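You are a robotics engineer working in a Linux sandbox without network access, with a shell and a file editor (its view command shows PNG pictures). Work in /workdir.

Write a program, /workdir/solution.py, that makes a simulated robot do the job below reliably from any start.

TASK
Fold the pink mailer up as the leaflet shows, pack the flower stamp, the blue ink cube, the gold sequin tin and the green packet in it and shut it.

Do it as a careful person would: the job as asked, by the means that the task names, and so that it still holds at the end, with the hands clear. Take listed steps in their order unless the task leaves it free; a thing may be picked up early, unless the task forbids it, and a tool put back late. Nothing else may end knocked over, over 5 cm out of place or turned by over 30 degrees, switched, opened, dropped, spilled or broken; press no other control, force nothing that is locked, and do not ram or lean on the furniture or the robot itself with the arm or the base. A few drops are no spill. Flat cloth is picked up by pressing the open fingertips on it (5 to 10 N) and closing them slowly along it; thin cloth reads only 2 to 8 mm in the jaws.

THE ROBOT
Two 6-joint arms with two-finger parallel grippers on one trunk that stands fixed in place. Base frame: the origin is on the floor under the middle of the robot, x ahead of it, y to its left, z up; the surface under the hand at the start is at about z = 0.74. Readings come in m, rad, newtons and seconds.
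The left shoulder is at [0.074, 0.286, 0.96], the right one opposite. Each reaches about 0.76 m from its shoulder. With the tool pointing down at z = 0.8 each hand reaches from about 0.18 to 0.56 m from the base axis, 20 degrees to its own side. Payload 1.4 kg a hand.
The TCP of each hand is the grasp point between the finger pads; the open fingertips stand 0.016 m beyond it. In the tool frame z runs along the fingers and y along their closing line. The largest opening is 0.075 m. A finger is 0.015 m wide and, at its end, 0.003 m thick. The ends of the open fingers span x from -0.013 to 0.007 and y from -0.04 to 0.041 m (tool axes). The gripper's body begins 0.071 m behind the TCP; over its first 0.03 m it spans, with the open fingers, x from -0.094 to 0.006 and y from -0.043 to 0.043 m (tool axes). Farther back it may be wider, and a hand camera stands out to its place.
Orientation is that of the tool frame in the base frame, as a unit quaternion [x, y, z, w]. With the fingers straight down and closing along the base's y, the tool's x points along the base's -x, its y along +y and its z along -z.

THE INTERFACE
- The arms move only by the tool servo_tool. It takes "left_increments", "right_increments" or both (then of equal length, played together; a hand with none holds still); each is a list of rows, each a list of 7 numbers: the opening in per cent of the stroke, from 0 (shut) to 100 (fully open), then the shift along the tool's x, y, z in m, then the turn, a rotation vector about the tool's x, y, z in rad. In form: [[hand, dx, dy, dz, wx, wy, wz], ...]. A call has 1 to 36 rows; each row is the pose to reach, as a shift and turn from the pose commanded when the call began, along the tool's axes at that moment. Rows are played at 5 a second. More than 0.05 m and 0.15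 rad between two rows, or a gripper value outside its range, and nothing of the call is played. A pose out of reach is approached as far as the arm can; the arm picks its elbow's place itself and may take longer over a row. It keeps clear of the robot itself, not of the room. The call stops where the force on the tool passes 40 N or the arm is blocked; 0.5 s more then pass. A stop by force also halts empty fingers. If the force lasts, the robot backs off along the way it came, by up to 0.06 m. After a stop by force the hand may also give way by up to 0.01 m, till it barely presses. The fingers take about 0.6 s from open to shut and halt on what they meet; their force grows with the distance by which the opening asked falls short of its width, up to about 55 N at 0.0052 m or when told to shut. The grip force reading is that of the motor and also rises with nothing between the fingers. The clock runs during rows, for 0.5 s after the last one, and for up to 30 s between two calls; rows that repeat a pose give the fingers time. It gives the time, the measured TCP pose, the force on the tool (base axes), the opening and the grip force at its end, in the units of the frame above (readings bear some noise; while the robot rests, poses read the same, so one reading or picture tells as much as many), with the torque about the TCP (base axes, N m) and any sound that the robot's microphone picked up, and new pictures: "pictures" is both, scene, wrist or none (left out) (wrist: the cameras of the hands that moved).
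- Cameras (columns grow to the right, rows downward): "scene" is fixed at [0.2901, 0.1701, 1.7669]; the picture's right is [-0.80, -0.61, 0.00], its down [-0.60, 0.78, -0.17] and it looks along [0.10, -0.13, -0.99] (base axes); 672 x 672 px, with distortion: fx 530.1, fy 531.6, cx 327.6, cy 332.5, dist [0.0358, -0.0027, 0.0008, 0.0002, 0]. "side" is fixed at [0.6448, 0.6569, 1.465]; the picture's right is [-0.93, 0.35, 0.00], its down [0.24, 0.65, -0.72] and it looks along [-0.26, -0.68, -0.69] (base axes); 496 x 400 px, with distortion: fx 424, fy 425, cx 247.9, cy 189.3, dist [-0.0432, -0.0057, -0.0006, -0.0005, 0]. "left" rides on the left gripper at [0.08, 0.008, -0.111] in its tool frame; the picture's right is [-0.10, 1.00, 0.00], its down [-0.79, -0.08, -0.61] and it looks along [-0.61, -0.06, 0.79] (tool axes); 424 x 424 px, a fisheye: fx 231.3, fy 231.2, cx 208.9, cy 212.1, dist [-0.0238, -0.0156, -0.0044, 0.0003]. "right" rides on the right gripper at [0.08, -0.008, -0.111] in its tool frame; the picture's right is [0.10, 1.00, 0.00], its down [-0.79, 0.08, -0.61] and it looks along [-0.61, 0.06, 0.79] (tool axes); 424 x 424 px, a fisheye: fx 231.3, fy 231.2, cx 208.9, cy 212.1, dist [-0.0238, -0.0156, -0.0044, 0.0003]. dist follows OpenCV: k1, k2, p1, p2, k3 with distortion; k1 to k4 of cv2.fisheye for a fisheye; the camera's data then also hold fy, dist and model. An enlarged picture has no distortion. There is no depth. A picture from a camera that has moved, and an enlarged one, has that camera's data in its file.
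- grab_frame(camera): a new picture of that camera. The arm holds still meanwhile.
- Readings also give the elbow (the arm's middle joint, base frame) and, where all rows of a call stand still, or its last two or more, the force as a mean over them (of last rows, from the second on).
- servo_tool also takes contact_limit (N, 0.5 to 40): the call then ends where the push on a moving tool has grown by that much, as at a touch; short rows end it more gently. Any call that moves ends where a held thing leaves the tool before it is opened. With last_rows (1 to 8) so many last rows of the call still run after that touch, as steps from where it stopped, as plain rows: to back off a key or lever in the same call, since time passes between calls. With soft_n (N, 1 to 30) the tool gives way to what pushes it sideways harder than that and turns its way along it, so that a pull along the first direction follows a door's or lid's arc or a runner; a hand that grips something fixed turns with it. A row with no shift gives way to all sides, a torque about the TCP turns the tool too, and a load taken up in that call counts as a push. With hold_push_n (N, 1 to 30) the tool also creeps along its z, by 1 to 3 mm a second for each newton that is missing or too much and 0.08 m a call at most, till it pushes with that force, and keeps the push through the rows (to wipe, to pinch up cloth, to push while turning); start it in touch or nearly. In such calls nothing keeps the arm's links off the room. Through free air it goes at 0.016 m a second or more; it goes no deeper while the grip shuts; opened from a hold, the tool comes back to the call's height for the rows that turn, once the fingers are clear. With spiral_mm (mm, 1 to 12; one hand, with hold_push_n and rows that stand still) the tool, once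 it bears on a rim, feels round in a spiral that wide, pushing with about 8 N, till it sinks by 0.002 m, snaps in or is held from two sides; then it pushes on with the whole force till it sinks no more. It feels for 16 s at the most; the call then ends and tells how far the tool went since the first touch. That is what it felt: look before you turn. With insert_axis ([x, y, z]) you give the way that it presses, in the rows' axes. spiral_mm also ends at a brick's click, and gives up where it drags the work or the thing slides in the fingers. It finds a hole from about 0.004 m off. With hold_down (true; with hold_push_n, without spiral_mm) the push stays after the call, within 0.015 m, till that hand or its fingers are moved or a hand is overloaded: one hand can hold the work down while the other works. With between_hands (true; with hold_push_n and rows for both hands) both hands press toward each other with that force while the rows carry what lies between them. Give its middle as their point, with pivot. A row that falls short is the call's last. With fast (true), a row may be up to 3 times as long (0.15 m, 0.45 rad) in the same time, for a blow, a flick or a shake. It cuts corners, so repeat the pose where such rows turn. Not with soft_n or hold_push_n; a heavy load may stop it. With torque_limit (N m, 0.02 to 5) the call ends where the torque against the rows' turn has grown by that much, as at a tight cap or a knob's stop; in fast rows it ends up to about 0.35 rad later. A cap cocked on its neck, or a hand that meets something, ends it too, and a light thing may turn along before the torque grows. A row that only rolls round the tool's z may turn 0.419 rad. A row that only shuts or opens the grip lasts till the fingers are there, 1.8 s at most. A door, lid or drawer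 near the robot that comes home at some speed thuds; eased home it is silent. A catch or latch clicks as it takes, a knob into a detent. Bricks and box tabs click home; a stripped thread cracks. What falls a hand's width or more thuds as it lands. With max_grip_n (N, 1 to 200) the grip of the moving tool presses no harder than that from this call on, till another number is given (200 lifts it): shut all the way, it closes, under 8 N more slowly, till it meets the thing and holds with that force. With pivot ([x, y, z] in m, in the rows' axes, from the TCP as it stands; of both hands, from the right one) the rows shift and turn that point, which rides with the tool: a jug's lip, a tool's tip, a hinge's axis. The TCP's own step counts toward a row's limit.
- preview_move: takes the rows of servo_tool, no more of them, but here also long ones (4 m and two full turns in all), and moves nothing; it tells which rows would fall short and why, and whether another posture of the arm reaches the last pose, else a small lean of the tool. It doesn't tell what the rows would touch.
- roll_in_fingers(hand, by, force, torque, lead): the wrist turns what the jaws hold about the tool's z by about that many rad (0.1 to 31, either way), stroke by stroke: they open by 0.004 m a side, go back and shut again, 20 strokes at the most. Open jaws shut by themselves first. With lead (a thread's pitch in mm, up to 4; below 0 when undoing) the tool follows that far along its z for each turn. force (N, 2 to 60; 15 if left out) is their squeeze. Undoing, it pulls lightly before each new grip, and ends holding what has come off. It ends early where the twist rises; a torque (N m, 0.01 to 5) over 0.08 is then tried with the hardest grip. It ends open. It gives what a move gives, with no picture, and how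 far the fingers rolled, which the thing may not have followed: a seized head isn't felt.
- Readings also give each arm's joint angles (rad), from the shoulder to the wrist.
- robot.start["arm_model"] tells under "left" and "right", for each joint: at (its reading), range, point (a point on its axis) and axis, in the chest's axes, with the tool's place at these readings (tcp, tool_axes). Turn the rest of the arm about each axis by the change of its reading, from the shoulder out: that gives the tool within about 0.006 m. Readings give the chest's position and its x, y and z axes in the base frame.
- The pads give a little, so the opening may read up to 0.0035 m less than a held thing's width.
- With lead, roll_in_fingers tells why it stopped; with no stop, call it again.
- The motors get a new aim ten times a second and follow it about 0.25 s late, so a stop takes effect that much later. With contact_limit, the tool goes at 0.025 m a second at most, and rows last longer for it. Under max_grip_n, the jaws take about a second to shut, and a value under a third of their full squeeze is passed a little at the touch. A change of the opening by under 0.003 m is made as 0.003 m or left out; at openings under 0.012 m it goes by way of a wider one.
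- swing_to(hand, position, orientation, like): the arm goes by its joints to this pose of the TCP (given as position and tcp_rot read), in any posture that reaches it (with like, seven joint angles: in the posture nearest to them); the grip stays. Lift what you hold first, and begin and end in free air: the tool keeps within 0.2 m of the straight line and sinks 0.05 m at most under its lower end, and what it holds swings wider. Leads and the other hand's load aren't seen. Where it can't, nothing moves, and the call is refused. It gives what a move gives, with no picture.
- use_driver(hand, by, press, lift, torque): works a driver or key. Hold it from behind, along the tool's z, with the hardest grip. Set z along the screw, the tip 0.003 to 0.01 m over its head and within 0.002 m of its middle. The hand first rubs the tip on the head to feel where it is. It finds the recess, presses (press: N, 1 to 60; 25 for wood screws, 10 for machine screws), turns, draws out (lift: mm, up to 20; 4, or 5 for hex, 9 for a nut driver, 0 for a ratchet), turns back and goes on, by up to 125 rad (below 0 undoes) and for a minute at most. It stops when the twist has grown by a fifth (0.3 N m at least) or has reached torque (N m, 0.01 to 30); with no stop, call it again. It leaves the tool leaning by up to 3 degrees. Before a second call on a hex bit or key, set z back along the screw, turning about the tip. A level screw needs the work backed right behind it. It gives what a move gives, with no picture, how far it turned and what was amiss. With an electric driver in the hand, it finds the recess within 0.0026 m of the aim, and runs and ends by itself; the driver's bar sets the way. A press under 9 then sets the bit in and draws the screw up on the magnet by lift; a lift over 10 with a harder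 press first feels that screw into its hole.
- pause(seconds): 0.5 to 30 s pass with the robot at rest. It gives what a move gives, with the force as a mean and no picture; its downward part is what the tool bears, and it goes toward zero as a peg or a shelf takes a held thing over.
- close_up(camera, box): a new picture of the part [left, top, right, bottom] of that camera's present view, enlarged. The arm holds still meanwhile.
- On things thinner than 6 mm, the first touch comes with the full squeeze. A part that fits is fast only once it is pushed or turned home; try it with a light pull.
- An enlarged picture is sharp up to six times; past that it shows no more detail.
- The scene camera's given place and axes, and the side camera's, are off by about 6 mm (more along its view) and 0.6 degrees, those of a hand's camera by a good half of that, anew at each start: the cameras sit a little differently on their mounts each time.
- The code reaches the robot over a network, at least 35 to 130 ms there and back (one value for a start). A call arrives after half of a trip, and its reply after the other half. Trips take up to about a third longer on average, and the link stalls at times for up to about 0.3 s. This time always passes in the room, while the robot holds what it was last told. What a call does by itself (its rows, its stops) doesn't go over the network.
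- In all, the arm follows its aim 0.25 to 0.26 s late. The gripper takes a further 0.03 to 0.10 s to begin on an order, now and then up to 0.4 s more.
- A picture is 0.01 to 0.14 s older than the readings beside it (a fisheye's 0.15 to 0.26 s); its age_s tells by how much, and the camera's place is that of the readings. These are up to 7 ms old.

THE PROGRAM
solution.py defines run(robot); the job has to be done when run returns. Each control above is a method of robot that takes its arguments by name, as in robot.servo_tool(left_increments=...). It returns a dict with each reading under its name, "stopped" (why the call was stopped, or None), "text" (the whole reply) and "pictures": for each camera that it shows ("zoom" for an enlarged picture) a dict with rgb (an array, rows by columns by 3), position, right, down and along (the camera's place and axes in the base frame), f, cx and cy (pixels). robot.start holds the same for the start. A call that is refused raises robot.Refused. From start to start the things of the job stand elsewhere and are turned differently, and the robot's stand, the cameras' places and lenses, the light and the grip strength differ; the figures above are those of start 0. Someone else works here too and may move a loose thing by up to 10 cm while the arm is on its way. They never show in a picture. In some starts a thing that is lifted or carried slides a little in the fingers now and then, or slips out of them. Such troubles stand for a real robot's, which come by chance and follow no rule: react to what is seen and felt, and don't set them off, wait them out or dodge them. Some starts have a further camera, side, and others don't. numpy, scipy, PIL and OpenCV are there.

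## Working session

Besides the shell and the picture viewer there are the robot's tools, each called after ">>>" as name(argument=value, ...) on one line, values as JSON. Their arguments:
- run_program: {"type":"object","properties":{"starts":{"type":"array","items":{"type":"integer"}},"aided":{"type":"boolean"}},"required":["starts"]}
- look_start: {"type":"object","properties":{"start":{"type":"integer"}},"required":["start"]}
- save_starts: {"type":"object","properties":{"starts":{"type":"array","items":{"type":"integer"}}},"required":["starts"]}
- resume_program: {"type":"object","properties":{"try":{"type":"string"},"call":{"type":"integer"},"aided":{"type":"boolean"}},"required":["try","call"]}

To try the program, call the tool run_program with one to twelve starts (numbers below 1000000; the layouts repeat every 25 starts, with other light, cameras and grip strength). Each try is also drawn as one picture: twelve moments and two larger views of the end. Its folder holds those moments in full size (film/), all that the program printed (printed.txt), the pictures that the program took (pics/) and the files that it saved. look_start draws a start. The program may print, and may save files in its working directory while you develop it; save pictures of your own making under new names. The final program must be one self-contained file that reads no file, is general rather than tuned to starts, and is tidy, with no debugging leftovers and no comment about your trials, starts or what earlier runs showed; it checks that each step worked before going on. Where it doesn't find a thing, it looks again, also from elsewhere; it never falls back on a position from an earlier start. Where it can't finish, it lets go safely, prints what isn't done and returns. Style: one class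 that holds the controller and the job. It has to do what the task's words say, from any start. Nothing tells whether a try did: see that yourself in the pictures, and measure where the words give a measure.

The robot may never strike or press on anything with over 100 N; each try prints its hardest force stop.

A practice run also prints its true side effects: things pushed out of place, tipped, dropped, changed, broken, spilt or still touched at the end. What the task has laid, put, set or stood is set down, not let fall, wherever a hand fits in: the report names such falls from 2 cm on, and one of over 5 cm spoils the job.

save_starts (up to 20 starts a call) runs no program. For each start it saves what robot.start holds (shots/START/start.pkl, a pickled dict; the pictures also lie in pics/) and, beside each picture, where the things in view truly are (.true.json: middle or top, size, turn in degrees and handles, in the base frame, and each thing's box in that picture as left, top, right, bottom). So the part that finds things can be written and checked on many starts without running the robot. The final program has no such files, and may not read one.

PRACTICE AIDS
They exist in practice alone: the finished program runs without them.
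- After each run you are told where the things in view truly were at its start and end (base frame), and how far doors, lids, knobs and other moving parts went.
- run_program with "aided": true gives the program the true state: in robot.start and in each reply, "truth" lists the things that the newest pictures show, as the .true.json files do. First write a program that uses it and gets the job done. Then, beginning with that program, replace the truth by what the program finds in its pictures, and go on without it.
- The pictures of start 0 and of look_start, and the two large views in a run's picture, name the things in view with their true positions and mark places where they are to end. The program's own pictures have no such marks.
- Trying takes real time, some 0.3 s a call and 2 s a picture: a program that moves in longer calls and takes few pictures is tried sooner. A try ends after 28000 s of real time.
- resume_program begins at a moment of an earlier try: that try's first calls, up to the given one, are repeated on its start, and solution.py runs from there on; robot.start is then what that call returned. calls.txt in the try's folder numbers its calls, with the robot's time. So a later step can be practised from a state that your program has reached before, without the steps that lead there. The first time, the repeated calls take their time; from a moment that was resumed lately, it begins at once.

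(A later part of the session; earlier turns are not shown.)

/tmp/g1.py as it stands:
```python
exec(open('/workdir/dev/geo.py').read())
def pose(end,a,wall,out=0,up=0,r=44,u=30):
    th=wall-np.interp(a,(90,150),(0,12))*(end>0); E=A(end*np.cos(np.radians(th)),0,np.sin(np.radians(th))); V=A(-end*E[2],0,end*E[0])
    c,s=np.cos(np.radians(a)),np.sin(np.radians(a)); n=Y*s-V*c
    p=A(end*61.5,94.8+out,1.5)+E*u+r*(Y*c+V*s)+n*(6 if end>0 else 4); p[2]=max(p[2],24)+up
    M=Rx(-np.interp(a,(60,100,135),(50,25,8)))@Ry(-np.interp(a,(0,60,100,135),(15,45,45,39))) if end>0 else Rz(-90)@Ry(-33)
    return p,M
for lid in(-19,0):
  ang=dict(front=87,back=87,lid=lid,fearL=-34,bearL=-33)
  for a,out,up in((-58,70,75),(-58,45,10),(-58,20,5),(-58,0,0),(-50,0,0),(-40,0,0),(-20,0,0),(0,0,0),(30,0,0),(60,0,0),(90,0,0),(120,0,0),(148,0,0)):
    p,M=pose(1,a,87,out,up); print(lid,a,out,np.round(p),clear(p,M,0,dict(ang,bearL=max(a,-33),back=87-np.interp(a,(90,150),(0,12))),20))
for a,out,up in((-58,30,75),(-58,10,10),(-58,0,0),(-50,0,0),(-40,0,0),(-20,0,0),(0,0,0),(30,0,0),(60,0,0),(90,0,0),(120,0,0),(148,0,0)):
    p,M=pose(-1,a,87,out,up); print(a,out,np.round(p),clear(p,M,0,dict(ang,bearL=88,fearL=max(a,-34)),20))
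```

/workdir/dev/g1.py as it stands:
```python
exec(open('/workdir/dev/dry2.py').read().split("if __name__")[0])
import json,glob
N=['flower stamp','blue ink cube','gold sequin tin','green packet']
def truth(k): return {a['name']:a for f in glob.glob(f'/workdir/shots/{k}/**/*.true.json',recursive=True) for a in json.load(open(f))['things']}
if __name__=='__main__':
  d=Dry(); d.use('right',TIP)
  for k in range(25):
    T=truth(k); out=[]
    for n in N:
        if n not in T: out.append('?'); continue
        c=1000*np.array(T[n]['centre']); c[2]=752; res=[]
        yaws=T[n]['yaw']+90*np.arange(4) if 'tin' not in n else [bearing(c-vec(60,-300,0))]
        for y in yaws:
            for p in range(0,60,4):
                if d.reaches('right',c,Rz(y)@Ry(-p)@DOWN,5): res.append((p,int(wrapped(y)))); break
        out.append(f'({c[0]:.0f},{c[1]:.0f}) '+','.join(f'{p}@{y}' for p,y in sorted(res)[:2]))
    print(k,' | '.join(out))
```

```bash
cd /workdir && ls && ls dev src && wc -l src/*.py && cat src/a_base.py src/a_goods.py src/b_control.py
```

```text
__pycache__
build.sh
dev
exp.sh
final.py
last.sh
mk.sh
mk4.sh
mk5.sh
mo.py
pics
runs
shots
solution.py
src
src_101
start0
v
dev:
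c1.py
dry.py
dry2.py
dry3.py
dry4.py
e1.py
e10.py
e11.py
e12.py
e13.py
e14.py
e15.py
e16.py
e17.py
e18.py
e19.py
e2.py
e20.py
e21.py
e22.py
e23.py
e24.py
e25.py
e26.py
e27.py
e28.py
e29.py
e3.py
e30.py
e31.py
e32.py
e33.py
e34.py
e35.py
e36.py
e37.py
e38.py
e39.py
e4.py
e40.py
e41.py
e42.py
e43.py
e44.py
e45.py
e46.py
e47.py
e48.py
e49.py
e5.py
e50.py
e51.py
e52.py
e53.py
e54.py
e55.py
e56.py
e57.py
e58.py
e59.py
e6.py
e60.py
e7.py
e8.py
e9.py
ed.py
est.py
exp1.py
g0.py
g1.py
g2.py
g3.py
g4.py
g5.py
g6.py
g7.py
g8.py
g9.py
geo.py
h1.py
h2.py
h3.py
h4.py
harness.py
help.py
kin.py
lay.py
lg.py
lib.py
model.py
old_solution.py
prim.py
prim2.py
prim3.py
prim4.py
prim5.py
probe.py
t1.py
util.py
wall.py

src:
a_base.py
a_goods.py
b_control.py
c_vision.py
d_fold.py
e_pack.py
f_shut.py
  360 src/a_base.py
  104 src/a_goods.py
  204 src/b_control.py
  220 src/c_vision.py
  496 src/d_fold.py
  209 src/e_pack.py
  190 src/f_shut.py
 1783 total
"""Folds the pink mailer up, packs the four goods in it and shuts it.

Lengths are in mm, forces in N and angles in degrees (joints and the state
estimate are in radians). The mailer's frame has its origin on the table under
the middle of its base, x toward the lid and y to the left. Waypoints in that
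frame are written for the left hand and are mirrored for the right one.
"""
import itertools
import re
from types import SimpleNamespace

import cv2
import numpy as np
from scipy.spatial.transform import Rotation

TABLE = 740.0
X, Y, Z = np.eye(3)
NONE = np.zeros(3)
DOWN = np.diag([-1.0, 1.0, -1.0])
HANDS = ("left", "right")
OTHER = {"left": "right", "right": "left"}
MIRROR = {"left": np.eye(3), "right": np.diag([1.0, -1.0, 1.0])}


# ---------------------------------------------------------------- geometry

def vec(*values):
    return np.array(values, float)


def rotation(vector):
    return cv2.Rodrigues(np.asarray(vector, float))[0]


def rotvec(matrix):
    return Rotation.from_matrix(matrix).as_rotvec()


def Rx(angle):
    return rotation(X * np.radians(angle))


def Ry(angle):
    return rotation(Y * np.radians(angle))


def Rz(angle):
    return rotation(Z * np.radians(angle))


def bearing(vector):
    return np.degrees(np.arctan2(vector[1], vector[0]))


def wrapped(angle):
    return (angle + 180) % 360 - 180


def sweep(first, last, pitch):
    """Values from first to last, no more than pitch apart."""
    return np.linspace(first, last, int(np.ceil(abs(last - first) / pitch)) + 1)


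def arc(hinge, flat, angle, radius, behind=0.0):
    """A point on, or behind, a flap that lay along flat and has risen by angle."""
    c, s = np.cos(np.radians(angle)), np.sin(np.radians(angle))
    return hinge + radius * (flat * c + Z * s) + behind * (flat * s - Z * c)


def at(tip=None, turn=None, gap=None, push=None):
    """A waypoint: place, turn from fingers-down, opening and force. None keeps the last."""
    return tuple(None if part is None else np.asarray(part, float) for part in (tip, turn, gap, push))


def table_pose(x, y, heading):
    return vec(x, y, TABLE), Rz(heading)


# -------------------------------------------------------------- the mailer

def blank_panels():
    """Each panel of the die-cut blank with its parent, hinge and outline."""
    def flipped(points):
        return [(x, -y) for x, y in points][::-1]

    notch = [(-124.3 + 11 * np.cos(a), 11 * np.sin(a)) for a in np.radians(sweep(90, -90, 30))]
    corner = [(277.5 + 22 * np.sin(a), 60.2 + 22 * np.cos(a)) for a in np.radians(sweep(90, 0, 22.5))]
    halves = {
        "base": (None, 0.0, 1, [(61.5, 98.2), (-61.5, 98.2)]),
        "front": ("base", -61.5, 1, [(-61.5, 94.8), (-124.3, 94.8)] + notch[:4]),
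        "back": ("base", 61.5, -1, [(124.7, 94.8), (61.5, 94.8)]),
        "lid": ("back", 124.7, -1, [(243.8, 87.4), (124.7, 87.4)]),
        "tuck": ("lid", 243.8, -1, corner[::-1] + [(243.8, 82.2)]),
    }
    sides = {
        "front_ear": ("front", [(-122, 94.8), (-64.3, 94.8), (-64.3, 148), (-68, 152), (-106, 152), (-120, 127)]),
        "back_ear": ("back", [(64.3, 94.8), (122, 94.8), (120, 127), (106, 152), (68, 152), (64.3, 148)]),
        "outer": ("base", [(-61.5, 98.2), (61.5, 98.2), (62.8, 105), (62.8, 161.3), (-62.8, 161.3), (-62.8, 105)]),
        "top": ("outer", [(-58.7, 161.3), (58.7, 161.3), (58.4, 168.1), (-58.4, 168.1)]),
        "inner": ("top", [(-58.4, 168.1), (58.4, 168.1), (55.8, 228.5), (44.5, 228.5), (42.5, 231.5), (22.5, 231.5),
                          (20.5, 228.5), (-20.5, 228.5), (-22.5, 231.5), (-42.5, 231.5), (-44.5, 228.5),
                          (-55.8, 228.5)]),
        "wing": ("lid", [(127, 87.4), (236, 87.4), (217.5, 140.5), (177, 140.5), (163, 132.5), (151, 124),
                         (139, 112.5), (132, 104), (128, 96)]),
    }
    panels = {name: panel(parent, vec(x, 0, 1.5), sign * Y, half + flipped(half))
              for name, (parent, x, sign, half) in halves.items()}
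    for hand, sign in zip(HANDS, (1, -1)):
        for name, (parent, points) in sides.items():
            panels[f"{hand}_{name}"] = panel(f"{hand}_{parent}" if parent in sides else parent,
                                             vec(0, sign * points[0][1], 1.5), sign * X,
                                             points if sign > 0 else flipped(points))
    return panels


def panel(parent, hinge, axis, points):
    """A panel, with points along its rim and the outward direction at each."""
    corners = np.c_[np.array(points, float), np.full(len(points), 1.5)]
    rim, outward, outline = [], [], []
    for a, b in zip(corners, np.roll(corners, -1, 0)):
        length = np.linalg.norm(b - a)
        if length > 0.1:
            count = max(1, round(length / 4))
            rim += [a + (b - a) * (i + 0.5) / count for i in range(count)]
            outward += [np.cross(b - a, Z) / length] * count
            outline += [a + (b - a) * t for t in sweep(0, 1, 15 / length)[:-1]]
    return SimpleNamespace(parent=parent, hinge=hinge, axis=axis, rim=np.array(rim),
                           outward=np.array(outward), outline=np.array(outline))


PANELS = blank_panels()
HINGES = list(PANELS)[1:]
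SLOTS = [panel(None, NONE, X, [(x - 12.5, y - 2.2), (x - 12.5, y + 2.2), (x + 12.5, y + 2.2), (x + 12.5, y - 2.2)])
         for x in (-32.5, 32.5) for y in (-91.4, 91.4)]
FRONT_HINGE, BACK_HINGE = PANELS["front"].hinge, PANELS["back"].hinge
SIDE_HINGE, WING_HINGE = PANELS["left_outer"].hinge, PANELS["left_wing"].hinge


def hangs_on(name, hinge):
    return name is not None and (name == hinge or hangs_on(PANELS[name].parent, hinge))


def panel_pose(name, **angles):
    """The turn and shift that take a panel from the flat blank to its folded place."""
    flap = PANELS[name]
    if flap.parent is None:
        return np.eye(3), NONE
    turn, shift = panel_pose(flap.parent, **angles)
    fold = rotation(flap.axis * np.radians(angles.get(name, 0.0)))
    return turn @ fold, turn @ (flap.hinge - fold @ flap.hinge) + shift


def on_panel(name, point, **angles):
    turn, shift = panel_pose(name, **angles)
    return turn @ point + shift


def crease_torque(angle, rest):
    """What it takes, in N mm, to bend a crease of the lid from its rest to an angle."""
    return 2.7 * min(angle - rest + 18, 0.45 * angle + 25)


# ---------------------------------------------------------------- the arms

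FULL_GAP = 75.0
TIP, HEEL, PAD = vec(0, 0, 16), vec(6, 0, 16), vec(-5, 0, 2)
JOINT_STIFFNESS = vec(180, 280, 110, 11.5, 14, 9) * 1000
LINK_MASSES = vec(1.5, 1.0, 0.45, 0.4, 0.7)
MOVING_JOINTS = [0, 1, 3, 4, 5, 6]


def arm_chain(model, chest):
    def joints(key):
        return np.array(model[key], float)[MOVING_JOINTS]

    axes = joints("axis")
    return SimpleNamespace(at=joints("at"), range=joints("range"), points=1000 * (joints("point") + chest),
                           axes=axes / np.linalg.norm(axes, axis=1)[:, None],
                           tcp=1000 * (np.array(model["tcp"]) + chest),
                           turn=Rotation.from_matrix(np.array(model["tool_axes"]).T).as_matrix())


def forward(chain, joints):
    """The tool's place and turn, and a point and the axis of each joint."""
    turn, shift, points, axes = np.eye(3), NONE, [], []
    for point, axis, change in zip(chain.points, chain.axes, joints - chain.at):
        points.append(turn @ point + shift)
        axes.append(turn @ axis)
        step = rotation(axis * change)
        shift = shift + turn @ (point - step @ point)
        turn = turn @ step
    return turn @ chain.tcp + shift, turn @ chain.turn, np.array(points), np.array(axes)


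def inverse(chain, place, turn, joints, sag, spot):
    """Joints that bring a spot of the tool to a pose, and what is missed. The turn gives way first."""
    low, high = chain.range[:, 0] + 0.03, chain.range[:, 1] - 0.03
    low[2] = 0.55
    low, high = low + sag, high + sag
    for weight in (200.0, 15.0):
        for _ in range(25):
            tcp, now, points, axes = forward(chain, joints)
            here = tcp + now @ spot
            error = np.r_[place - here, weight * cv2.Rodrigues(turn @ now.T)[0].ravel()]
            if np.linalg.norm(error) < 0.1:
                return joints, 0.0, 0.0
            jacobian = np.c_[np.cross(axes, here - points), weight * axes].T
            free, damping = np.ones(6, bool), 2.5e-4 * weight ** 2 + error @ error
            for _ in range(3):
                used = jacobian * free
                change = np.linalg.solve(used.T @ used + damping * np.eye(6), used.T @ error)
                stuck = ((joints <= low) & (change < 0)) | ((joints >= high) & (change > 0))
                if not (stuck & free).any():
                    break
                free &= ~stuck
            joints = np.clip(joints + change * min(1, 0.3 / (abs(change).max() + 1e-12)), low, high)
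            if abs(change).max() < 1e-3:
                break
    return joints, np.linalg.norm(error[:3]), np.degrees(np.linalg.norm(error[3:]) / weight)


def weight_torques(chain, joints):
    """What the arm's own weight asks of joints two to five, in N m."""
    tcp, turn, points, axes = forward(chain, joints)
    middles = np.vstack([(points[1:4] + points[2:5]) / 2, points[4], tcp + turn @ vec(-44, 0, -90)])
    levers = [LINK_MASSES[j - 1:] @ (middles[j - 1:] - points[j]) for j in range(1, 5)]
    return -0.00981 * np.cross(axes[1:5], levers)[:, 2]


def pad_corner(turn, side, gap):
    """The lowest corner of the fingertip that stands on the given side."""
    tool = turn @ DOWN
    return vec(6 if tool[2, 0] < 0 else -4.9, np.sign(tool[:, 1] @ side) * gap / 2, 16)


# ------------------------------------------------------------ the estimate

# Per arm: shift and turn of its mount, joint offsets, sag, shift and turn of its camera.
ARM_STATE = {"left": 0, "right": 21}
SCENE_STATE, BOX_STATE = 42, 48
HINGE_STATE = {name: 54 + i for i, name in enumerate(HINGES)}
STATE_SIZE = 54 + len(HINGES)


def first_estimate():
    state = np.zeros(STATE_SIZE)
    for first in ARM_STATE.values():
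        state[first + 11:first + 15] = 0.0005, 0.0018, 0.008, 0.012
    state[BOX_STATE + 2] = TABLE
    arm = np.r_[8, 8, 4, np.radians([0.3, 0.6, 1, 1, 1, 2.5, 2.5, 2.5]), 0.001, 0.0015, 0.005, 0.008,
                4, 4, 4, np.radians([0.3] * 3)]
    spread = np.r_[arm, arm, 6, 6, 9, np.radians([0.6] * 3), 100, 100, 0.1, 1e-4, 1e-4, 0.3, [1e-3] * len(HINGES)]
    return state, np.diag(spread ** 2)


def robust_step(jacobian, misses, weight, scale, prior, pull):
    """One Gauss-Newton step with Cauchy weights; gives the step and the information after it."""
    step = np.zeros(jacobian.shape[1])
    for _ in range(5):
        weights = weight / (scale ** 2 + (misses - jacobian @ step) ** 2)
        information = jacobian.T @ (jacobian * weights[:, None]) + prior
        step = np.linalg.solve(information, jacobian.T @ (weights * misses) - prior @ pull)
    return step, information


# ---------------------------------------------------------------- pictures

def project(view, points):
    x, y, z = ((np.reshape(points, (-1, 3)) - view["place"]) @ view["axes"]).T
    dist = view.get("dist")
    if view.get("model") == "fisheye":
        radius = np.hypot(x, y) + 1e-12
        angle = np.minimum(np.arctan2(radius, z), 1.35)
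        scale = angle * np.polyval([*dist[::-1], 1], angle ** 2) / radius
        x, y = x * scale, y * scale
    else:
        x, y = x / np.maximum(z, 5), y / np.maximum(z, 5)
        if dist is not None:
            r2 = x * x + y * y
            scale = np.polyval([dist[4], dist[1], dist[0], 1], r2)
            x, y = (x * scale + 2 * dist[2] * x * y + dist[3] * (r2 + 2 * x * x),
                    y * scale + 2 * dist[3] * x * y + dist[2] * (r2 + 2 * y * y))
    return np.c_[view["f"] * x + view["cx"], view.get("fy", view["f"]) * y + view["cy"]]


def sample(image, pixels, outside=np.nan):
    pixels = pixels.astype(np.float32)
    return cv2.remap(image, pixels[..., 0], pixels[..., 1], cv2.INTER_LINEAR, borderValue=outside)


def from_above(view, image, xs, ys, height, outside=0.0):
    """An image laid out on a level grid, rows along x and columns along y."""
    grid = np.stack(np.meshgrid(xs, ys, [height], indexing="ij"), -1)
    return sample(image, project(view, grid).reshape(len(xs), len(ys), 2), outside)


def fill(mask, pixels, value=1):
    cv2.fillPoly(mask, [np.round(np.clip(pixels, -3e3, 3e3) * 8).astype(np.int32)], value, cv2.LINE_8, 3)


def image_normals(view, points, along):
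    """The pixels of points on an edge, and the edge's normal there."""
    pixels = project(view, points)
    tangent = project(view, points + along) - pixels
    return pixels, tangent[:, ::-1] * vec(1, -1) / (np.linalg.norm(tangent, axis=1)[:, None] + 1e-9)


def finger_edges(gap):
    """Points on the outline of the fingertips, the way each edge runs, and which finger it is of."""
    edges = [((6, 0, 16), (-4.9, 0, 16), 4), ((-4.9, 0, 16), (-16, 0, 4), 8), ((-16, 0, 4), (-26.6, 0, -13), 12),
             ((6, 2.9, 16), (6, 0, 16), 3), ((6, 7.66, -10.9), (6, 2.9, 16), 12),
             ((6, 15.6, -30), (6, 7.66, -10.9), 12)]
    points = np.vstack([a + np.outer(np.linspace(0.15, 0.85, n), np.subtract(b, a)) for a, b, n in edges])
    along = np.vstack([np.tile(np.subtract(b, a) / 100, (n, 1)) for a, b, n in edges])
    points, flip = points + Y * gap / 2, MIRROR["right"]
    return np.r_[points, points @ flip], np.r_[along, along @ flip], np.repeat([1, -1], len(points))


def silhouette(view, poses):
    """The mask of the posed panels in a view."""
    mask = np.zeros(view["pink"].shape, np.uint8)
    for name, (turn, shift) in poses.items():
        outline = PANELS[name].outline @ turn.T + shift
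        for face in (-1.5, 0, 1.5):
            fill(mask, project(view, outline + face * turn[:, 2]))
        if name == "base":
            for slot in SLOTS:
< truncated lines 465-526 >
... marks[0][1]
    on_edge = [posed(tall, (oblong(long, height), colour)) for long, tall in set(itertools.permutations(upright.size))]
    return SimpleNamespace(row=row, column=column, pitch=40 if row > 0 else 15,
                           upright=upright, fallen=on_edge + [posed(height, marks[0])])


GOODS = {
    "flower stamp": good(1, 1, (oblong(50, 36), WOOD), (disc(21), FLOWER), (disc(6), WOOD)),
    "blue ink cube": good(1, -1, (oblong(36, 36), BLUE), (disc(22), LETTERS)),
    "gold sequin tin": good(-1, 1, (disc(46), GOLD), (disc(35), LABEL)),
    "green packet": good(-1, -1, (oblong(54, 36), GREEN), (oblong(46, 28), LABEL)),
}


def tints(colour):
    red, green, blue = np.log(colour + 8).transpose(2, 0, 1)
    return np.dstack([red - green, blue - green, (red + green + blue) / 6])


def likeness(shape, yaw, support, foot, pitch):
    """How a good looks on the level of its top, where its foot appears shifted."""
    half = int((np.hypot(*shape.size) / 2 + 1) / pitch)
    image = np.full((6 * half + 3, 6 * half + 3, 3), SUPPORTS[support], np.float32)
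    marks = [(outline @ Rz(yaw).T, colour) for outline, colour in shape.marks]
    body, colour = marks[0]
    for outline, colour in [(np.vstack([body, body + foot]), np.add(colour, SHADE))] + marks:
        pixels = outline[:, 1::-1] * 3 / pitch + 3 * half + 1
        fill(image, cv2.convexHull(pixels.astype(np.float32))[:, 0], tuple(colour))
    return cv2.GaussianBlur(cv2.resize(image, None, fx=1 / 3, fy=1 / 3, interpolation=cv2.INTER_AREA), (0, 0), 2.4 / pitch)


def match_good(view, shape, support, middle, reach, pitch, yaws):
    """The place around middle where a good fits a view best, with the share of its looks that is seen there."""
    xs, ys = (middle[i] + np.arange(-reach - 36, reach + 37, pitch) for i in range(2))
    above = cv2.GaussianBlur(from_above(view, view["tints"], xs, ys, TABLE + support + shape.height), (0, 0), 1.2 / pitch)
    foot = (view["place"] - middle) * (1, 1, 0) * shape.height / (view["place"][2] - TABLE - support)
    models = [likeness(shape, yaw, support, foot, pitch) for yaw in yaws]
    half = len(models[0]) // 2
    mean, square = (cv2.blur(image, models[0].shape[:2])[half:-half, half:-half] for image in (above, above ** 2))
    off_colour = ((mean - models[0].mean((0, 1)))[..., :2] ** 2).sum(2)
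    spread = np.sqrt((square - mean ** 2).sum(2) + 0.3 * off_colour + 0.003)
    scores = np.array([cv2.matchTemplate(above, model, cv2.TM_CCOEFF) / np.sqrt(model.var((0, 1)).sum())
                       for model in models]) / spread / (2 * half + 1) ** 2
    k, i, j = np.unravel_index(scores.argmax(), scores.shape)
    return SimpleNamespace(share=scores[k, i, j], shape=shape, yaw=yaws[k],
                           place=vec(xs[i + half], ys[j + half], TABLE + support))


def support_at(view, place):
    """The height of what lies round a place, told by its colour."""
    ring = sample(view["tints"], project(view, place + disc(80))[None], 0.0)[0]
    return min(SUPPORTS, key=lambda support: np.median(np.linalg.norm((ring - SUPPORTS[support])[:, :2], axis=1)))


def locate(view, shape, middles, reach=100):
    """The best fit of a good within reach of any of some places."""
    rough = [match_good(view, shape, support, middle, reach, 3.0, range(0, 180, 20))
             for middle in middles for support in SUPPORTS]
    rough.sort(key=lambda one: -one.share)
    return max((match_good(view, shape, support_at(view, one.place), one.place, 18, 1.0, range(0, 180, 5))
                for one in rough[:3]), key=lambda one: one.share)


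def hand_clearance(tip, turn, gap, points):
    """How far some points stay from the blocks that make up fingers, gripper and camera."""
    blocks = [((-20, 6), gap / 2 + 6, (0, 29)), ((-60, 6), gap / 2 + 12, (29, 42)), ((-92, 6), gap / 2 + 16, (42, 87)),
              ((-94, 35), 43, (87, 235)), ((0, 107), 25, (118, 140))]
    local = (points - tip) @ turn * (1, 1, -1)
    return min(np.maximum(vec(xs[0], -y, zs[0]) - local, local - vec(xs[1], y, zs[1])).max(1).min()
               for xs, y, zs in blocks)


WHOLE_TABLE = [vec(x, y, TABLE) for x in (240, 430, 620) for y in range(-500, 600, 190)]
ASIDE = {"left": at((300, 400, 980), DOWN, FULL_GAP), "right": at((280, -330, 980), DOWN, FULL_GAP)}
AHEAD = {"left": at((460, 400, 940), Ry(-15) @ DOWN, FULL_GAP), "right": at((470, -350, 940), Ry(-15) @ DOWN, FULL_GAP)}
ABOVE = {"right": at((360, 40, 890), Rz(8) @ DOWN, FULL_GAP)}


class Packer:
    """Drives the two arms, keeps an estimate of them and of the mailer, and does the job."""

    def __init__(self, robot):
        self.robot = robot
        self.reading = dict(robot.start)
        chest = np.array(robot.start["chest position"])
        self.chains = {hand: arm_chain(robot.start["arm_model"][hand], chest) for hand in HANDS}
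        self.state, self.covariance = first_estimate()
        self.joints, self.sent, self.pushes, self.astray = {}, {}, {}, set()
        self.gaps = {hand: FULL_GAP for hand in HANDS}
        self.spots = {hand: TIP for hand in HANDS}
        self.lose_command()
        self.clicks = 0
        self.locked = set()
        self.room = None
        self.places = {}
        self.goods = {}
        self.set_in = set()

    # ------------------------------------------------------------ readings

    def call(self, name, **arguments):
        try:
            reply = getattr(self.robot, name)(**arguments)
        except self.robot.Refused as refusal:
            raise RuntimeError(f"{name} was refused: {refusal}") from refusal
        self.reading.update(reply)
        self.clicks += str(reply.get("heard")).count("click")
        return reply

    def read_joints(self, hand):
        return np.array(self.reading[f"{hand}_joint angles"], float)[MOVING_JOINTS]

    def read_pose(self, hand):
        return (1000 * np.array(self.reading[f"{hand}_position"]),
                Rotation.from_quat(self.reading[f"{hand}_tcp_rot"]).as_matrix())

    def gap(self, hand):
        return 1000 * self.reading[f"{hand}_finger_gap"]

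    def borne(self, hand):
        """The upward force on a hand."""
        return self.reading[f"{hand}_contact_force"][2]

    # ----------------------------------------- where the hands truly stand

    def sag(self, hand, torques, state):
        arm = state[ARM_STATE[hand]:]
        return np.r_[0, arm[6:11]] + np.r_[0, arm[11:15] * torques, 0]

    def tool_pose(self, hand, joints, state=None, torques=None):
        """The true pose of a tool whose motors read these joints."""
        state = self.state if state is None else state
        chain, arm = self.chains[hand], state[ARM_STATE[hand]:]
        torques = weight_torques(chain, joints) if torques is None else torques
        tcp, turn = forward(chain, joints + self.sag(hand, torques, state))[:2]
        mount = rotation(arm[3:6])
        return mount @ (tcp - chain.points[0]) + chain.points[0] + arm[:3], mount @ turn

    def solve(self, hand, place, turn, joints):
        """Motor angles that truly bring the hand's spot to a pose, and what is missed."""
        chain, arm = self.chains[hand], self.state[ARM_STATE[hand]:]
        back = rotation(arm[3:6]).T
        sag = self.sag(hand, weight_torques(chain, joints), self.state)
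        place = back @ (place - chain.points[0] - arm[:3]) + chain.points[0]
        joints, short, askew = inverse(chain, place, back @ turn, joints + sag, sag, self.spots[hand])
        return joints - self.sag(hand, weight_torques(chain, joints - sag), self.state), short, askew

    def aim(self, hand):
        tcp, turn = self.tool_pose(hand, self.joints[hand])
        return tcp + turn @ self.spots[hand], turn

    def spot(self, hand):
        tcp, turn = self.tool_pose(hand, self.read_joints(hand))
        return tcp + turn @ self.spots[hand], turn

    def use(self, hand, spot):
        """Names the point of the tool that the next waypoints are for."""
        self.spots[hand] = MIRROR[hand] @ spot

    def local(self, hand, point):
        origin, axes = self.box_pose()
        return (point - origin) @ axes @ MIRROR[hand]

    def in_base(self, hand, waypoint, pose=None):
        origin, axes = pose or self.box_pose()
        axes = axes @ MIRROR[hand]
        tip, turn, gap, push = waypoint
        return at(None if tip is None else origin + axes @ tip,
                  None if turn is None else axes @ turn @ MIRROR[hand] @ DOWN,
                  gap, None if push is None else axes @ push)

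    def reaches(self, hand, place, turn, spare=15.0):
        """Whether a pose in the base frame is within easy reach, with the wrist clear of the trunk."""
        outward = Rz(bearing(place - self.chains[hand].points[0])) @ X
        easy = vec(np.radians(bearing(outward)), 0.7, 1.6, 0.9, 1.57, 0.0)
        _, short, askew = self.solve(hand, place + spare * outward, turn, easy)
        return short < 1 and askew < 0.5 and (place - 190 * turn[:, 2])[0] > 205

    def posture(self, hand, tips, turns):
        """The first of some turns with which the hand reaches all the tips."""
        for turn in turns:
            if all(self.reaches(hand, *self.in_base(hand, at(tip, turn))[:2]) for tip in tips):
                return turn
        raise RuntimeError(f"the {hand} hand does not reach the mailer")

    # -------------------------------------------------------------- moving

    def lose_command(self):
        """Goes on from the readings where the commanded pose is not known."""
        for hand in HANDS:
            self.joints[hand], self.sent[hand] = self.read_joints(hand), self.read_pose(hand)
            self.pushes[hand] = NONE
            self.astray.add(hand)

    def regain_command(self, hand):
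        """Makes the commanded pose known again. The hand must be in free air."""
        if hand in self.astray:
            tcp, turn = forward(self.chains[hand], self.joints[hand])[:2]
            self.call("swing_to", hand=hand, position=(tcp / 1000).tolist(),
                      orientation=Rotation.from_matrix(turn).as_quat().tolist())
            self.sent[hand] = tcp, turn
            self.astray.discard(hand)

    def interpolate(self, ways, step, swing):
        """Cuts the hands' ways into rows; the hands pass their waypoints together."""
        now = {hand: (*self.aim(hand), self.gaps[hand], self.pushes[hand]) for hand in ways}
        rows = {hand: [] for hand in ways}
        for waypoints in itertools.zip_longest(*ways.values(), fillvalue=at()):
            goals = {hand: [old if new is None else new for old, new in zip(now[hand], waypoint)]
                     for hand, waypoint in zip(ways, waypoints)}
            changes = {hand: (goal[0] - now[hand][0], rotvec(now[hand][1].T @ goal[1]),
                              goal[2] - now[hand][2], goal[3] - now[hand][3]) for hand, goal in goals.items()}
            count = max(1, *(int(np.ceil(np.linalg.norm(part) / most - 1e-6)) for change in changes.values()
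                             for part, most in zip(change, (step, np.radians(swing), FULL_GAP, 4.0))))
            for hand, (shift, twist, opening, force) in changes.items():
                tip, turn, gap, push = now[hand]
                rows[hand] += [(tip + t * shift, turn @ rotation(t * twist), gap + t * opening, push + t * force)
                               for t in np.arange(1, count + 1) / count]
            now = goals
        return rows

    def commands(self, hand, rows):
        """The pose to command for each row: the soft joints are led by what its force takes."""
        chain, joints, poses = self.chains[hand], self.joints[hand], []
        for tip, turn, gap, push in rows:
            joints, short, askew = self.solve(hand, tip, turn, joints)
            if short > 4 or askew > 25:
                raise RuntimeError(f"a place is out of the {hand} hand's reach")
            tcp, tool, points, axes = forward(chain, joints)
            lead = np.cross(axes, tcp + tool @ self.spots[hand] - points) @ push / JOINT_STIFFNESS
            poses.append((*forward(chain, joints + lead)[:2], float(gap)))
        return poses, joints

    def play(self, poses, options):
        """Sends poses to the robot, with rows put in between where two lie far apart."""
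        rows, last = {hand: [] for hand in poses}, dict(self.sent)
        for row in zip(*poses.values()):
            changes = {hand: (tcp - last[hand][0], rotvec(last[hand][1].T @ turn), gap)
                       for hand, (tcp, turn, gap) in zip(poses, row)}
            count = 1 + max(int(max(np.linalg.norm(shift) / 49, np.linalg.norm(twist) / 0.148))
                            for shift, twist, _ in changes.values())
            for hand, (shift, twist, gap) in changes.items():
                tcp, turn = last[hand]
                rows[hand] += [(tcp + t * shift, turn @ rotation(t * twist), gap) for t in np.arange(1, count + 1) / count]
                last[hand] = rows[hand][-1][:2]
        for first in range(0, len(next(iter(rows.values()))), 36):
            increments = {}
            for hand in rows:
                origin, axes = self.sent[hand]
                increments[f"{hand}_increments"] = [
                    np.r_[np.clip(100 * gap / FULL_GAP, 0, 100), (tcp - origin) @ axes / 1000, rotvec(axes.T @ turn)].tolist()
                    for tcp, turn, gap in rows[hand][first:first + 36]]
            reply = self.call("servo_tool", **increments, **options)
            if reply["stopped"] and "left the tool" in reply["stopped"]:
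                done = first + int(re.search(r"row (\d+)", reply["stopped"]).group(1)) - 1
                self.astray.update(rows)
                self.sent.update({hand: self.read_pose(hand) for hand in rows})
                return self.play({hand: rows[hand][done:] for hand in rows}, options)
            if reply["stopped"] or "out of reach" in reply["text"]:
                self.lose_command()
                raise RuntimeError(reply["stopped"] or "a pose was out of reach")
            self.sent.update({hand: rows[hand][first:first + 36][-1][:2] for hand in rows})

    def travel(self, ways, step=25.0, swing=6.3, dwell=0, grip=None):
        """Moves hands through waypoints in the base frame."""
        rows = self.interpolate(ways, step, swing)
        plans = {hand: self.commands(hand, rows[hand]) for hand in rows}
        for hand in rows:
            self.joints[hand], self.gaps[hand], self.pushes[hand] = plans[hand][1], *rows[hand][-1][2:]
        self.play({hand: poses + poses[-1:] * dwell for hand, (poses, _) in plans.items()},
                  {} if grip is None else {"max_grip_n": grip})

    def together(self, ways, **options):
        self.travel({hand: [self.in_base(hand, waypoint) for waypoint in way] for hand, way in ways.items()}, **options)

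    def go(self, hand, *way, **options):
        self.together({hand: way}, **options)

    def wait(self, seconds):
        self.call("pause", seconds=seconds)
```

```bash
cd /workdir && cat src/e_pack.py && cat dev/g7.py
```

```text
    # -------------------------------------------------------------- packing

    def goods_view(self, camera):
        picture = self.picture(camera)
        return dict(self.view(picture), tints=tints(picture["colour"]))

    def see(self, name, view, shapes, middles):
        """Notes where a good lies, if a view shows it in one of some shapes near one of some places."""
        sight = np.inf if view["camera"] == "scene" else 330
        middles = [middle for middle in middles if np.linalg.norm((middle - view["place"])[:2]) < sight]
        if not middles:
            return False
        found = max((locate(view, shape, middles) for shape in shapes), key=lambda one: one.share)
        expected = name in self.goods and np.linalg.norm(found.place - self.goods[name].place) < 15
        if found.share < (0.5 if expected else found.shape.least_share):
            return False
        self.goods[name] = found
        return True

    def see_again(self, name, view):
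        return name in self.goods and self.see(name, view, [self.goods[name].shape], [self.goods[name].place])

    def find(self, *names):
        """Looks for goods; for those that stay hidden also from elsewhere, and then as they may have fallen."""
        views = []
        for poses in ({}, ASIDE, AHEAD, ABOVE):
            self.rest(*HANDS)
            if poses:
                self.travel({hand: [pose] for hand, pose in poses.items()}, step=45, swing=8, dwell=1)
            for camera in ("scene", "right", "left"):
                views.append(self.goods_view(camera))
                names = [name for name in names if not (self.see_again(name, views[-1])
                                                        or self.see(name, views[-1], [GOODS[name].upright], WHOLE_TABLE))]
                if not names:
                    return
        for name in names:
            if not (any(self.see(name, view, GOODS[name].fallen, WHOLE_TABLE) for view in views) or name in self.set_in):
                raise RuntimeError(f"the {name} cannot be seen")

    def is_inside(self, name):
        x, y, _ = self.local("left", self.goods[name].place)
        return abs(x) < 56 and abs(y) < 86

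    def box_points(self):
        return np.vstack([PANELS[name].rim @ turn.T + shift for name, (turn, shift) in self.panel_poses(self.state).items()])

    def choose_grip(self, name, box_points, hands=HANDS):
        """The best way to take a good: within reach, clear of box and other goods, and leaning as its slot asks."""
        seen, grips = self.goods[name], []
        others = [other.place + other.shape.height * Z + disc(max(other.shape.size))
                  for other in self.goods.values() if other is not seen]
        points = np.vstack([box_points - height * Z for height in (0, 45, 90)] + others)
        points = points[(np.linalg.norm((points - seen.place)[:, :2], axis=1) < 260) & (points[:, 2] > TABLE + 5)]
        for hand, yaw in itertools.product(hands, seen.yaw + np.arange(0, 360, 10)):
            off_course = abs(wrapped(yaw - bearing(seen.place - self.chains[hand].points[0])))
            askew = 0 if seen.shape.round else abs((yaw - seen.yaw + 45) % 90 - 45)
            if askew > 20 or off_course > 75 or (MIRROR[hand] @ seen.place)[1] < -130:
                continue
            gap = min(FULL_GAP, max(seen.shape.size) + 20 + askew / 2)
            for pitch in sweep(0, 48, 4):
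                height = 2.5 + 6 * np.sin(np.radians(pitch))
                tip, turn = seen.place + height * Z, Rz(yaw) @ Ry(-pitch) @ DOWN
                room = hand_clearance(tip, turn, gap, points) if len(points) else np.inf
                cramped = max(0, 8 - room) + max(0, 232 - (tip - 190 * turn[:, 2])[0])
                cost = 0.7 * abs(pitch - GOODS[name].pitch) + 1.5 * askew + 0.25 * off_course + 4 * cramped
                grips.append(SimpleNamespace(hand=hand, tip=tip, turn=turn, gap=gap, pitch=pitch,
                                             height=height, room=room, cost=cost))
        for hand in hands:
            self.use(hand, TIP)
        return next((grip for grip in sorted(grips, key=lambda grip: grip.cost)
                     if self.reaches(grip.hand, grip.tip, grip.turn, 3)), None)

    def go_round(self, hand, goal, **options):
        """Takes a hand to a waypoint in the base frame; once the lid stands, by a lane that passes its wing."""
        def in_lane(point):
            x, y, z = self.local(hand, point)
            return self.in_base(hand, at((min(x, 180), max(y, 250), z)))[0]

        lane = [at(in_lane(self.aim(hand)[0])), at(in_lane(goal[0]), *goal[1:])] if self.locked else []
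        self.travel({hand: lane + [goal]}, **options)

    def leave_goods(self, hand):
        self.rise(hand, 100)
        self.go_round(hand, self.in_base(hand, at((-10, 250, 130))), step=40)

    def approach(self, name):
        """Brings open fingers down round a good. Where it is not seen or felt to be, it is sought anew."""
        for number in range(6):
            grip, expected = self.choose_grip(name, self.box_points()), self.goods[name].place
            if grip is None:
                raise RuntimeError(f"the {name} is out of reach")
            self.rest(*HANDS)
            self.go_round(grip.hand, at(grip.tip + (60 + grip.pitch) * Z, grip.turn, grip.gap), step=40, swing=8, dwell=2)
            view = self.goods_view(grip.hand)
            seen = self.see_again(name, view)
            # The hand's slanted view tells little along its line of sight.
            sight, shift = expected - view["place"], self.goods[name].place - expected
            shift -= sight * (shift @ sight) / (sight @ sight)
            in_place = np.linalg.norm(shift) < 15
            if in_place and (seen or number > 1):
                grip.tip = grip.tip + shift * (1, 1, 0)
                self.travel({grip.hand: [at(grip.tip + 30 * Z), at(grip.tip + 12 * Z), at(grip.tip + 4 * Z), at(grip.tip)]},
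                            step=15, dwell=1)
                if self.borne(grip.hand) < 8 + 2 * number:
                    return grip
            self.leave_goods(grip.hand)
            if in_place:
                self.find(name)
        raise RuntimeError(f"the {name} is not where it is expected")

    def holds(self, grip):
        return max(12, grip.width - 8) < self.gap(grip.hand) < grip.width + 4

    def check_hold(self, grip):
        if not self.holds(grip):
            raise RuntimeError(f"the {grip.hand} hand does not hold the good")

    def set_down(self, grip, tip):
        """Lowers a held good till it bears, lets go of it and lifts the hand."""
        hand = grip.hand
        for height in (12, 5, 0, -3):
            self.travel({hand: [at(tip + height * Z)]}, step=8, dwell=1)
            if self.borne(hand) > 12:
                break
        self.check_hold(grip)
        self.travel({hand: [at(gap=min(FULL_GAP, grip.width + 9))]}, dwell=3, grip=200)
        self.rise(hand, 100)

    def carry(self, name, deliver):
        """Picks a good up and has it delivered; after trouble it is set down where it was taken."""
        grip = self.approach(name)
        hand = grip.hand
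        self.travel({hand: [at(gap=0)]}, dwell=5, grip=15)
        grip.width = self.gap(hand)
        grip.length = max(self.goods[name].shape.size, key=lambda side: abs(side - grip.width))
        try:
            self.check_hold(grip)
            self.travel({hand: [at(grip.tip + (85 if self.is_inside(name) and self.locked else 30) * Z)]}, step=15)
            self.check_hold(grip)
            deliver(name, grip)
        except RuntimeError:
            if self.holds(grip):
                self.rise(hand, 100)
                self.go_round(hand, at(grip.tip + 90 * Z, grip.turn))
                self.set_down(grip, grip.tip)
            self.leave_goods(hand)
            raise

    def park(self, name, grip):
        """Sets a held good down on a free spot on its hand's side."""
        wanted, options = {"left": ((340, 540), (sweep(320, 440, 20), sweep(520, 600, 20))),
                           "right": ((460, -280), (sweep(360, 560, 20), sweep(-400, -200, 20)))}[grip.hand]
        others = [other.place[:2] for its, other in self.goods.items() if its != name]
        free = [(x, y) for x, y in itertools.product(*options) if np.linalg.norm(vec(x, y) - others, axis=1).min() > 90]
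        x, y = min(free, key=lambda spot: np.linalg.norm(np.subtract(spot, wanted))
                   + 12 * max(0.0, 15 - self.clearance((*spot, 0), disc(100))))
        tip = vec(x, y, TABLE + grip.height)
        turn = Rz(bearing(tip - self.chains[grip.hand].points[0])) @ Ry(-min(grip.pitch, 40)) @ DOWN
        self.travel({grip.hand: [at(vec(440, (grip.tip[1] + y) / 2, tip[2] + 45)), at(tip + 30 * Z, turn)]})
        self.check_hold(grip)
        self.set_down(grip, tip)
        self.goods[name].place = vec(x, y, TABLE)

    def fetch_far_goods(self):
        """Moves goods aside that the raised lid would later shield from the hands."""
        origin, axes = table_pose(*self.places["pack"])
        poses = {name: panel_pose(name, back=90, lid=-25) for name in ("lid", "tuck", "left_wing", "right_wing")}
        lid = np.vstack([(PANELS[name].rim @ turn.T + shift) @ axes.T + origin for name, (turn, shift) in poses.items()])
        self.find(*GOODS)
        for name in sorted(GOODS, key=lambda name: self.goods[name].place[0]):
            side = "left" if self.goods[name].place[1] > origin[1] + 100 else "right"
            grip = self.choose_grip(name, lid, [side])
            if grip is None or grip.room < 0:
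                self.carry(name, self.park)
                self.find(name)

    def put_in(self, name, grip):
        """Takes a held good over the side wall and sets it down in its slot."""
        hand, good = grip.hand, GOODS[name]
        height = max(45, self.aim(hand)[0][2] - TABLE)
        self.go_round(hand, self.in_base(hand, at((-25, 220, height), Ry(-good.pitch))), dwell=1)
        self.check_hold(grip)
        self.look()
        slot = MIRROR[hand] @ vec(3 + good.row * (51 - grip.length / 2), 34 * good.column, 3 + grip.height)
        over = slot + vec(-10 * good.row, 0, 88)
        turn = self.posture(hand, (slot, over), (Rz(-yaw) @ Ry(-good.pitch - more) for more in (0, 5, 10) for yaw in (0, 8, 16)))
        self.go(hand, at((-25, 170, over[2]), turn), at(over * (0, 1, 1) - 25 * X), at(over))
        self.check_hold(grip)
        self.go(hand, at(over - 62 * Z), step=15)
        self.set_down(grip, self.in_base(hand, at(slot))[0])
        self.goods[name].place = self.in_base(hand, at(slot - grip.height * Z))[0]
        self.set_in.add(name)
        self.go(hand, at((-25, 100, 115)))

    def pack(self, name):
        """Puts a good in the box. One that has fallen into it is set right if the fingers fit round it."""
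        self.bring_near()
        self.find(name)
        if self.is_inside(name) and name not in self.set_in:
            self.set_in.add(name)
            grip = self.choose_grip(name, self.box_points())
            if grip is not None and grip.room > 0:
                self.carry(name, self.put_in)
        elif not self.is_inside(name):
            self.carry(name, self.put_in)
        self.find(name)
        if not self.is_inside(name):
            raise RuntimeError(f"the {name} is not in the box")
exec(open('/workdir/dev/g1.py').read().split("if __name__=='__main__':\n  d=")[0])
import time
for k in range(25):
    T=truth(k); d=Dry(); out=[]; t0=time.time()
    d.goods={n:SimpleNamespace(place=vec(*(1000*np.array(T[n]['centre'][:2])),749),yaw=T[n]['yaw']) for n in N}
    origin,axes=table_pose(405,float(sys.argv[1]),8)
    poses = {name: panel_pose(name, back=90, lid=-15) for name in ("lid", "tuck", "left_wing", "right_wing")}
    lid = np.vstack([(PANELS[name].rim @ turn.T + shift) @ axes.T + origin for name, (turn, shift) in poses.items()])
    f=lambda g:'None' if g is None else f'{g.hand[0]} p{g.pitch:.0f} y{bearing(-g.turn[:,0]):.0f} w{g.width} r{min(g.room,99):.0f} c{g.cost:.0f}'
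    for n in N:
        g=d.choose_grip(n,lid,['right']); out.append(f(g))
        if g is None or g.room<4: out[-1]+=' => '+f(d.choose_grip(n,np.zeros((0,3))))
    print(k,' | '.join(out),f'{time.time()-t0:.1f}')
```

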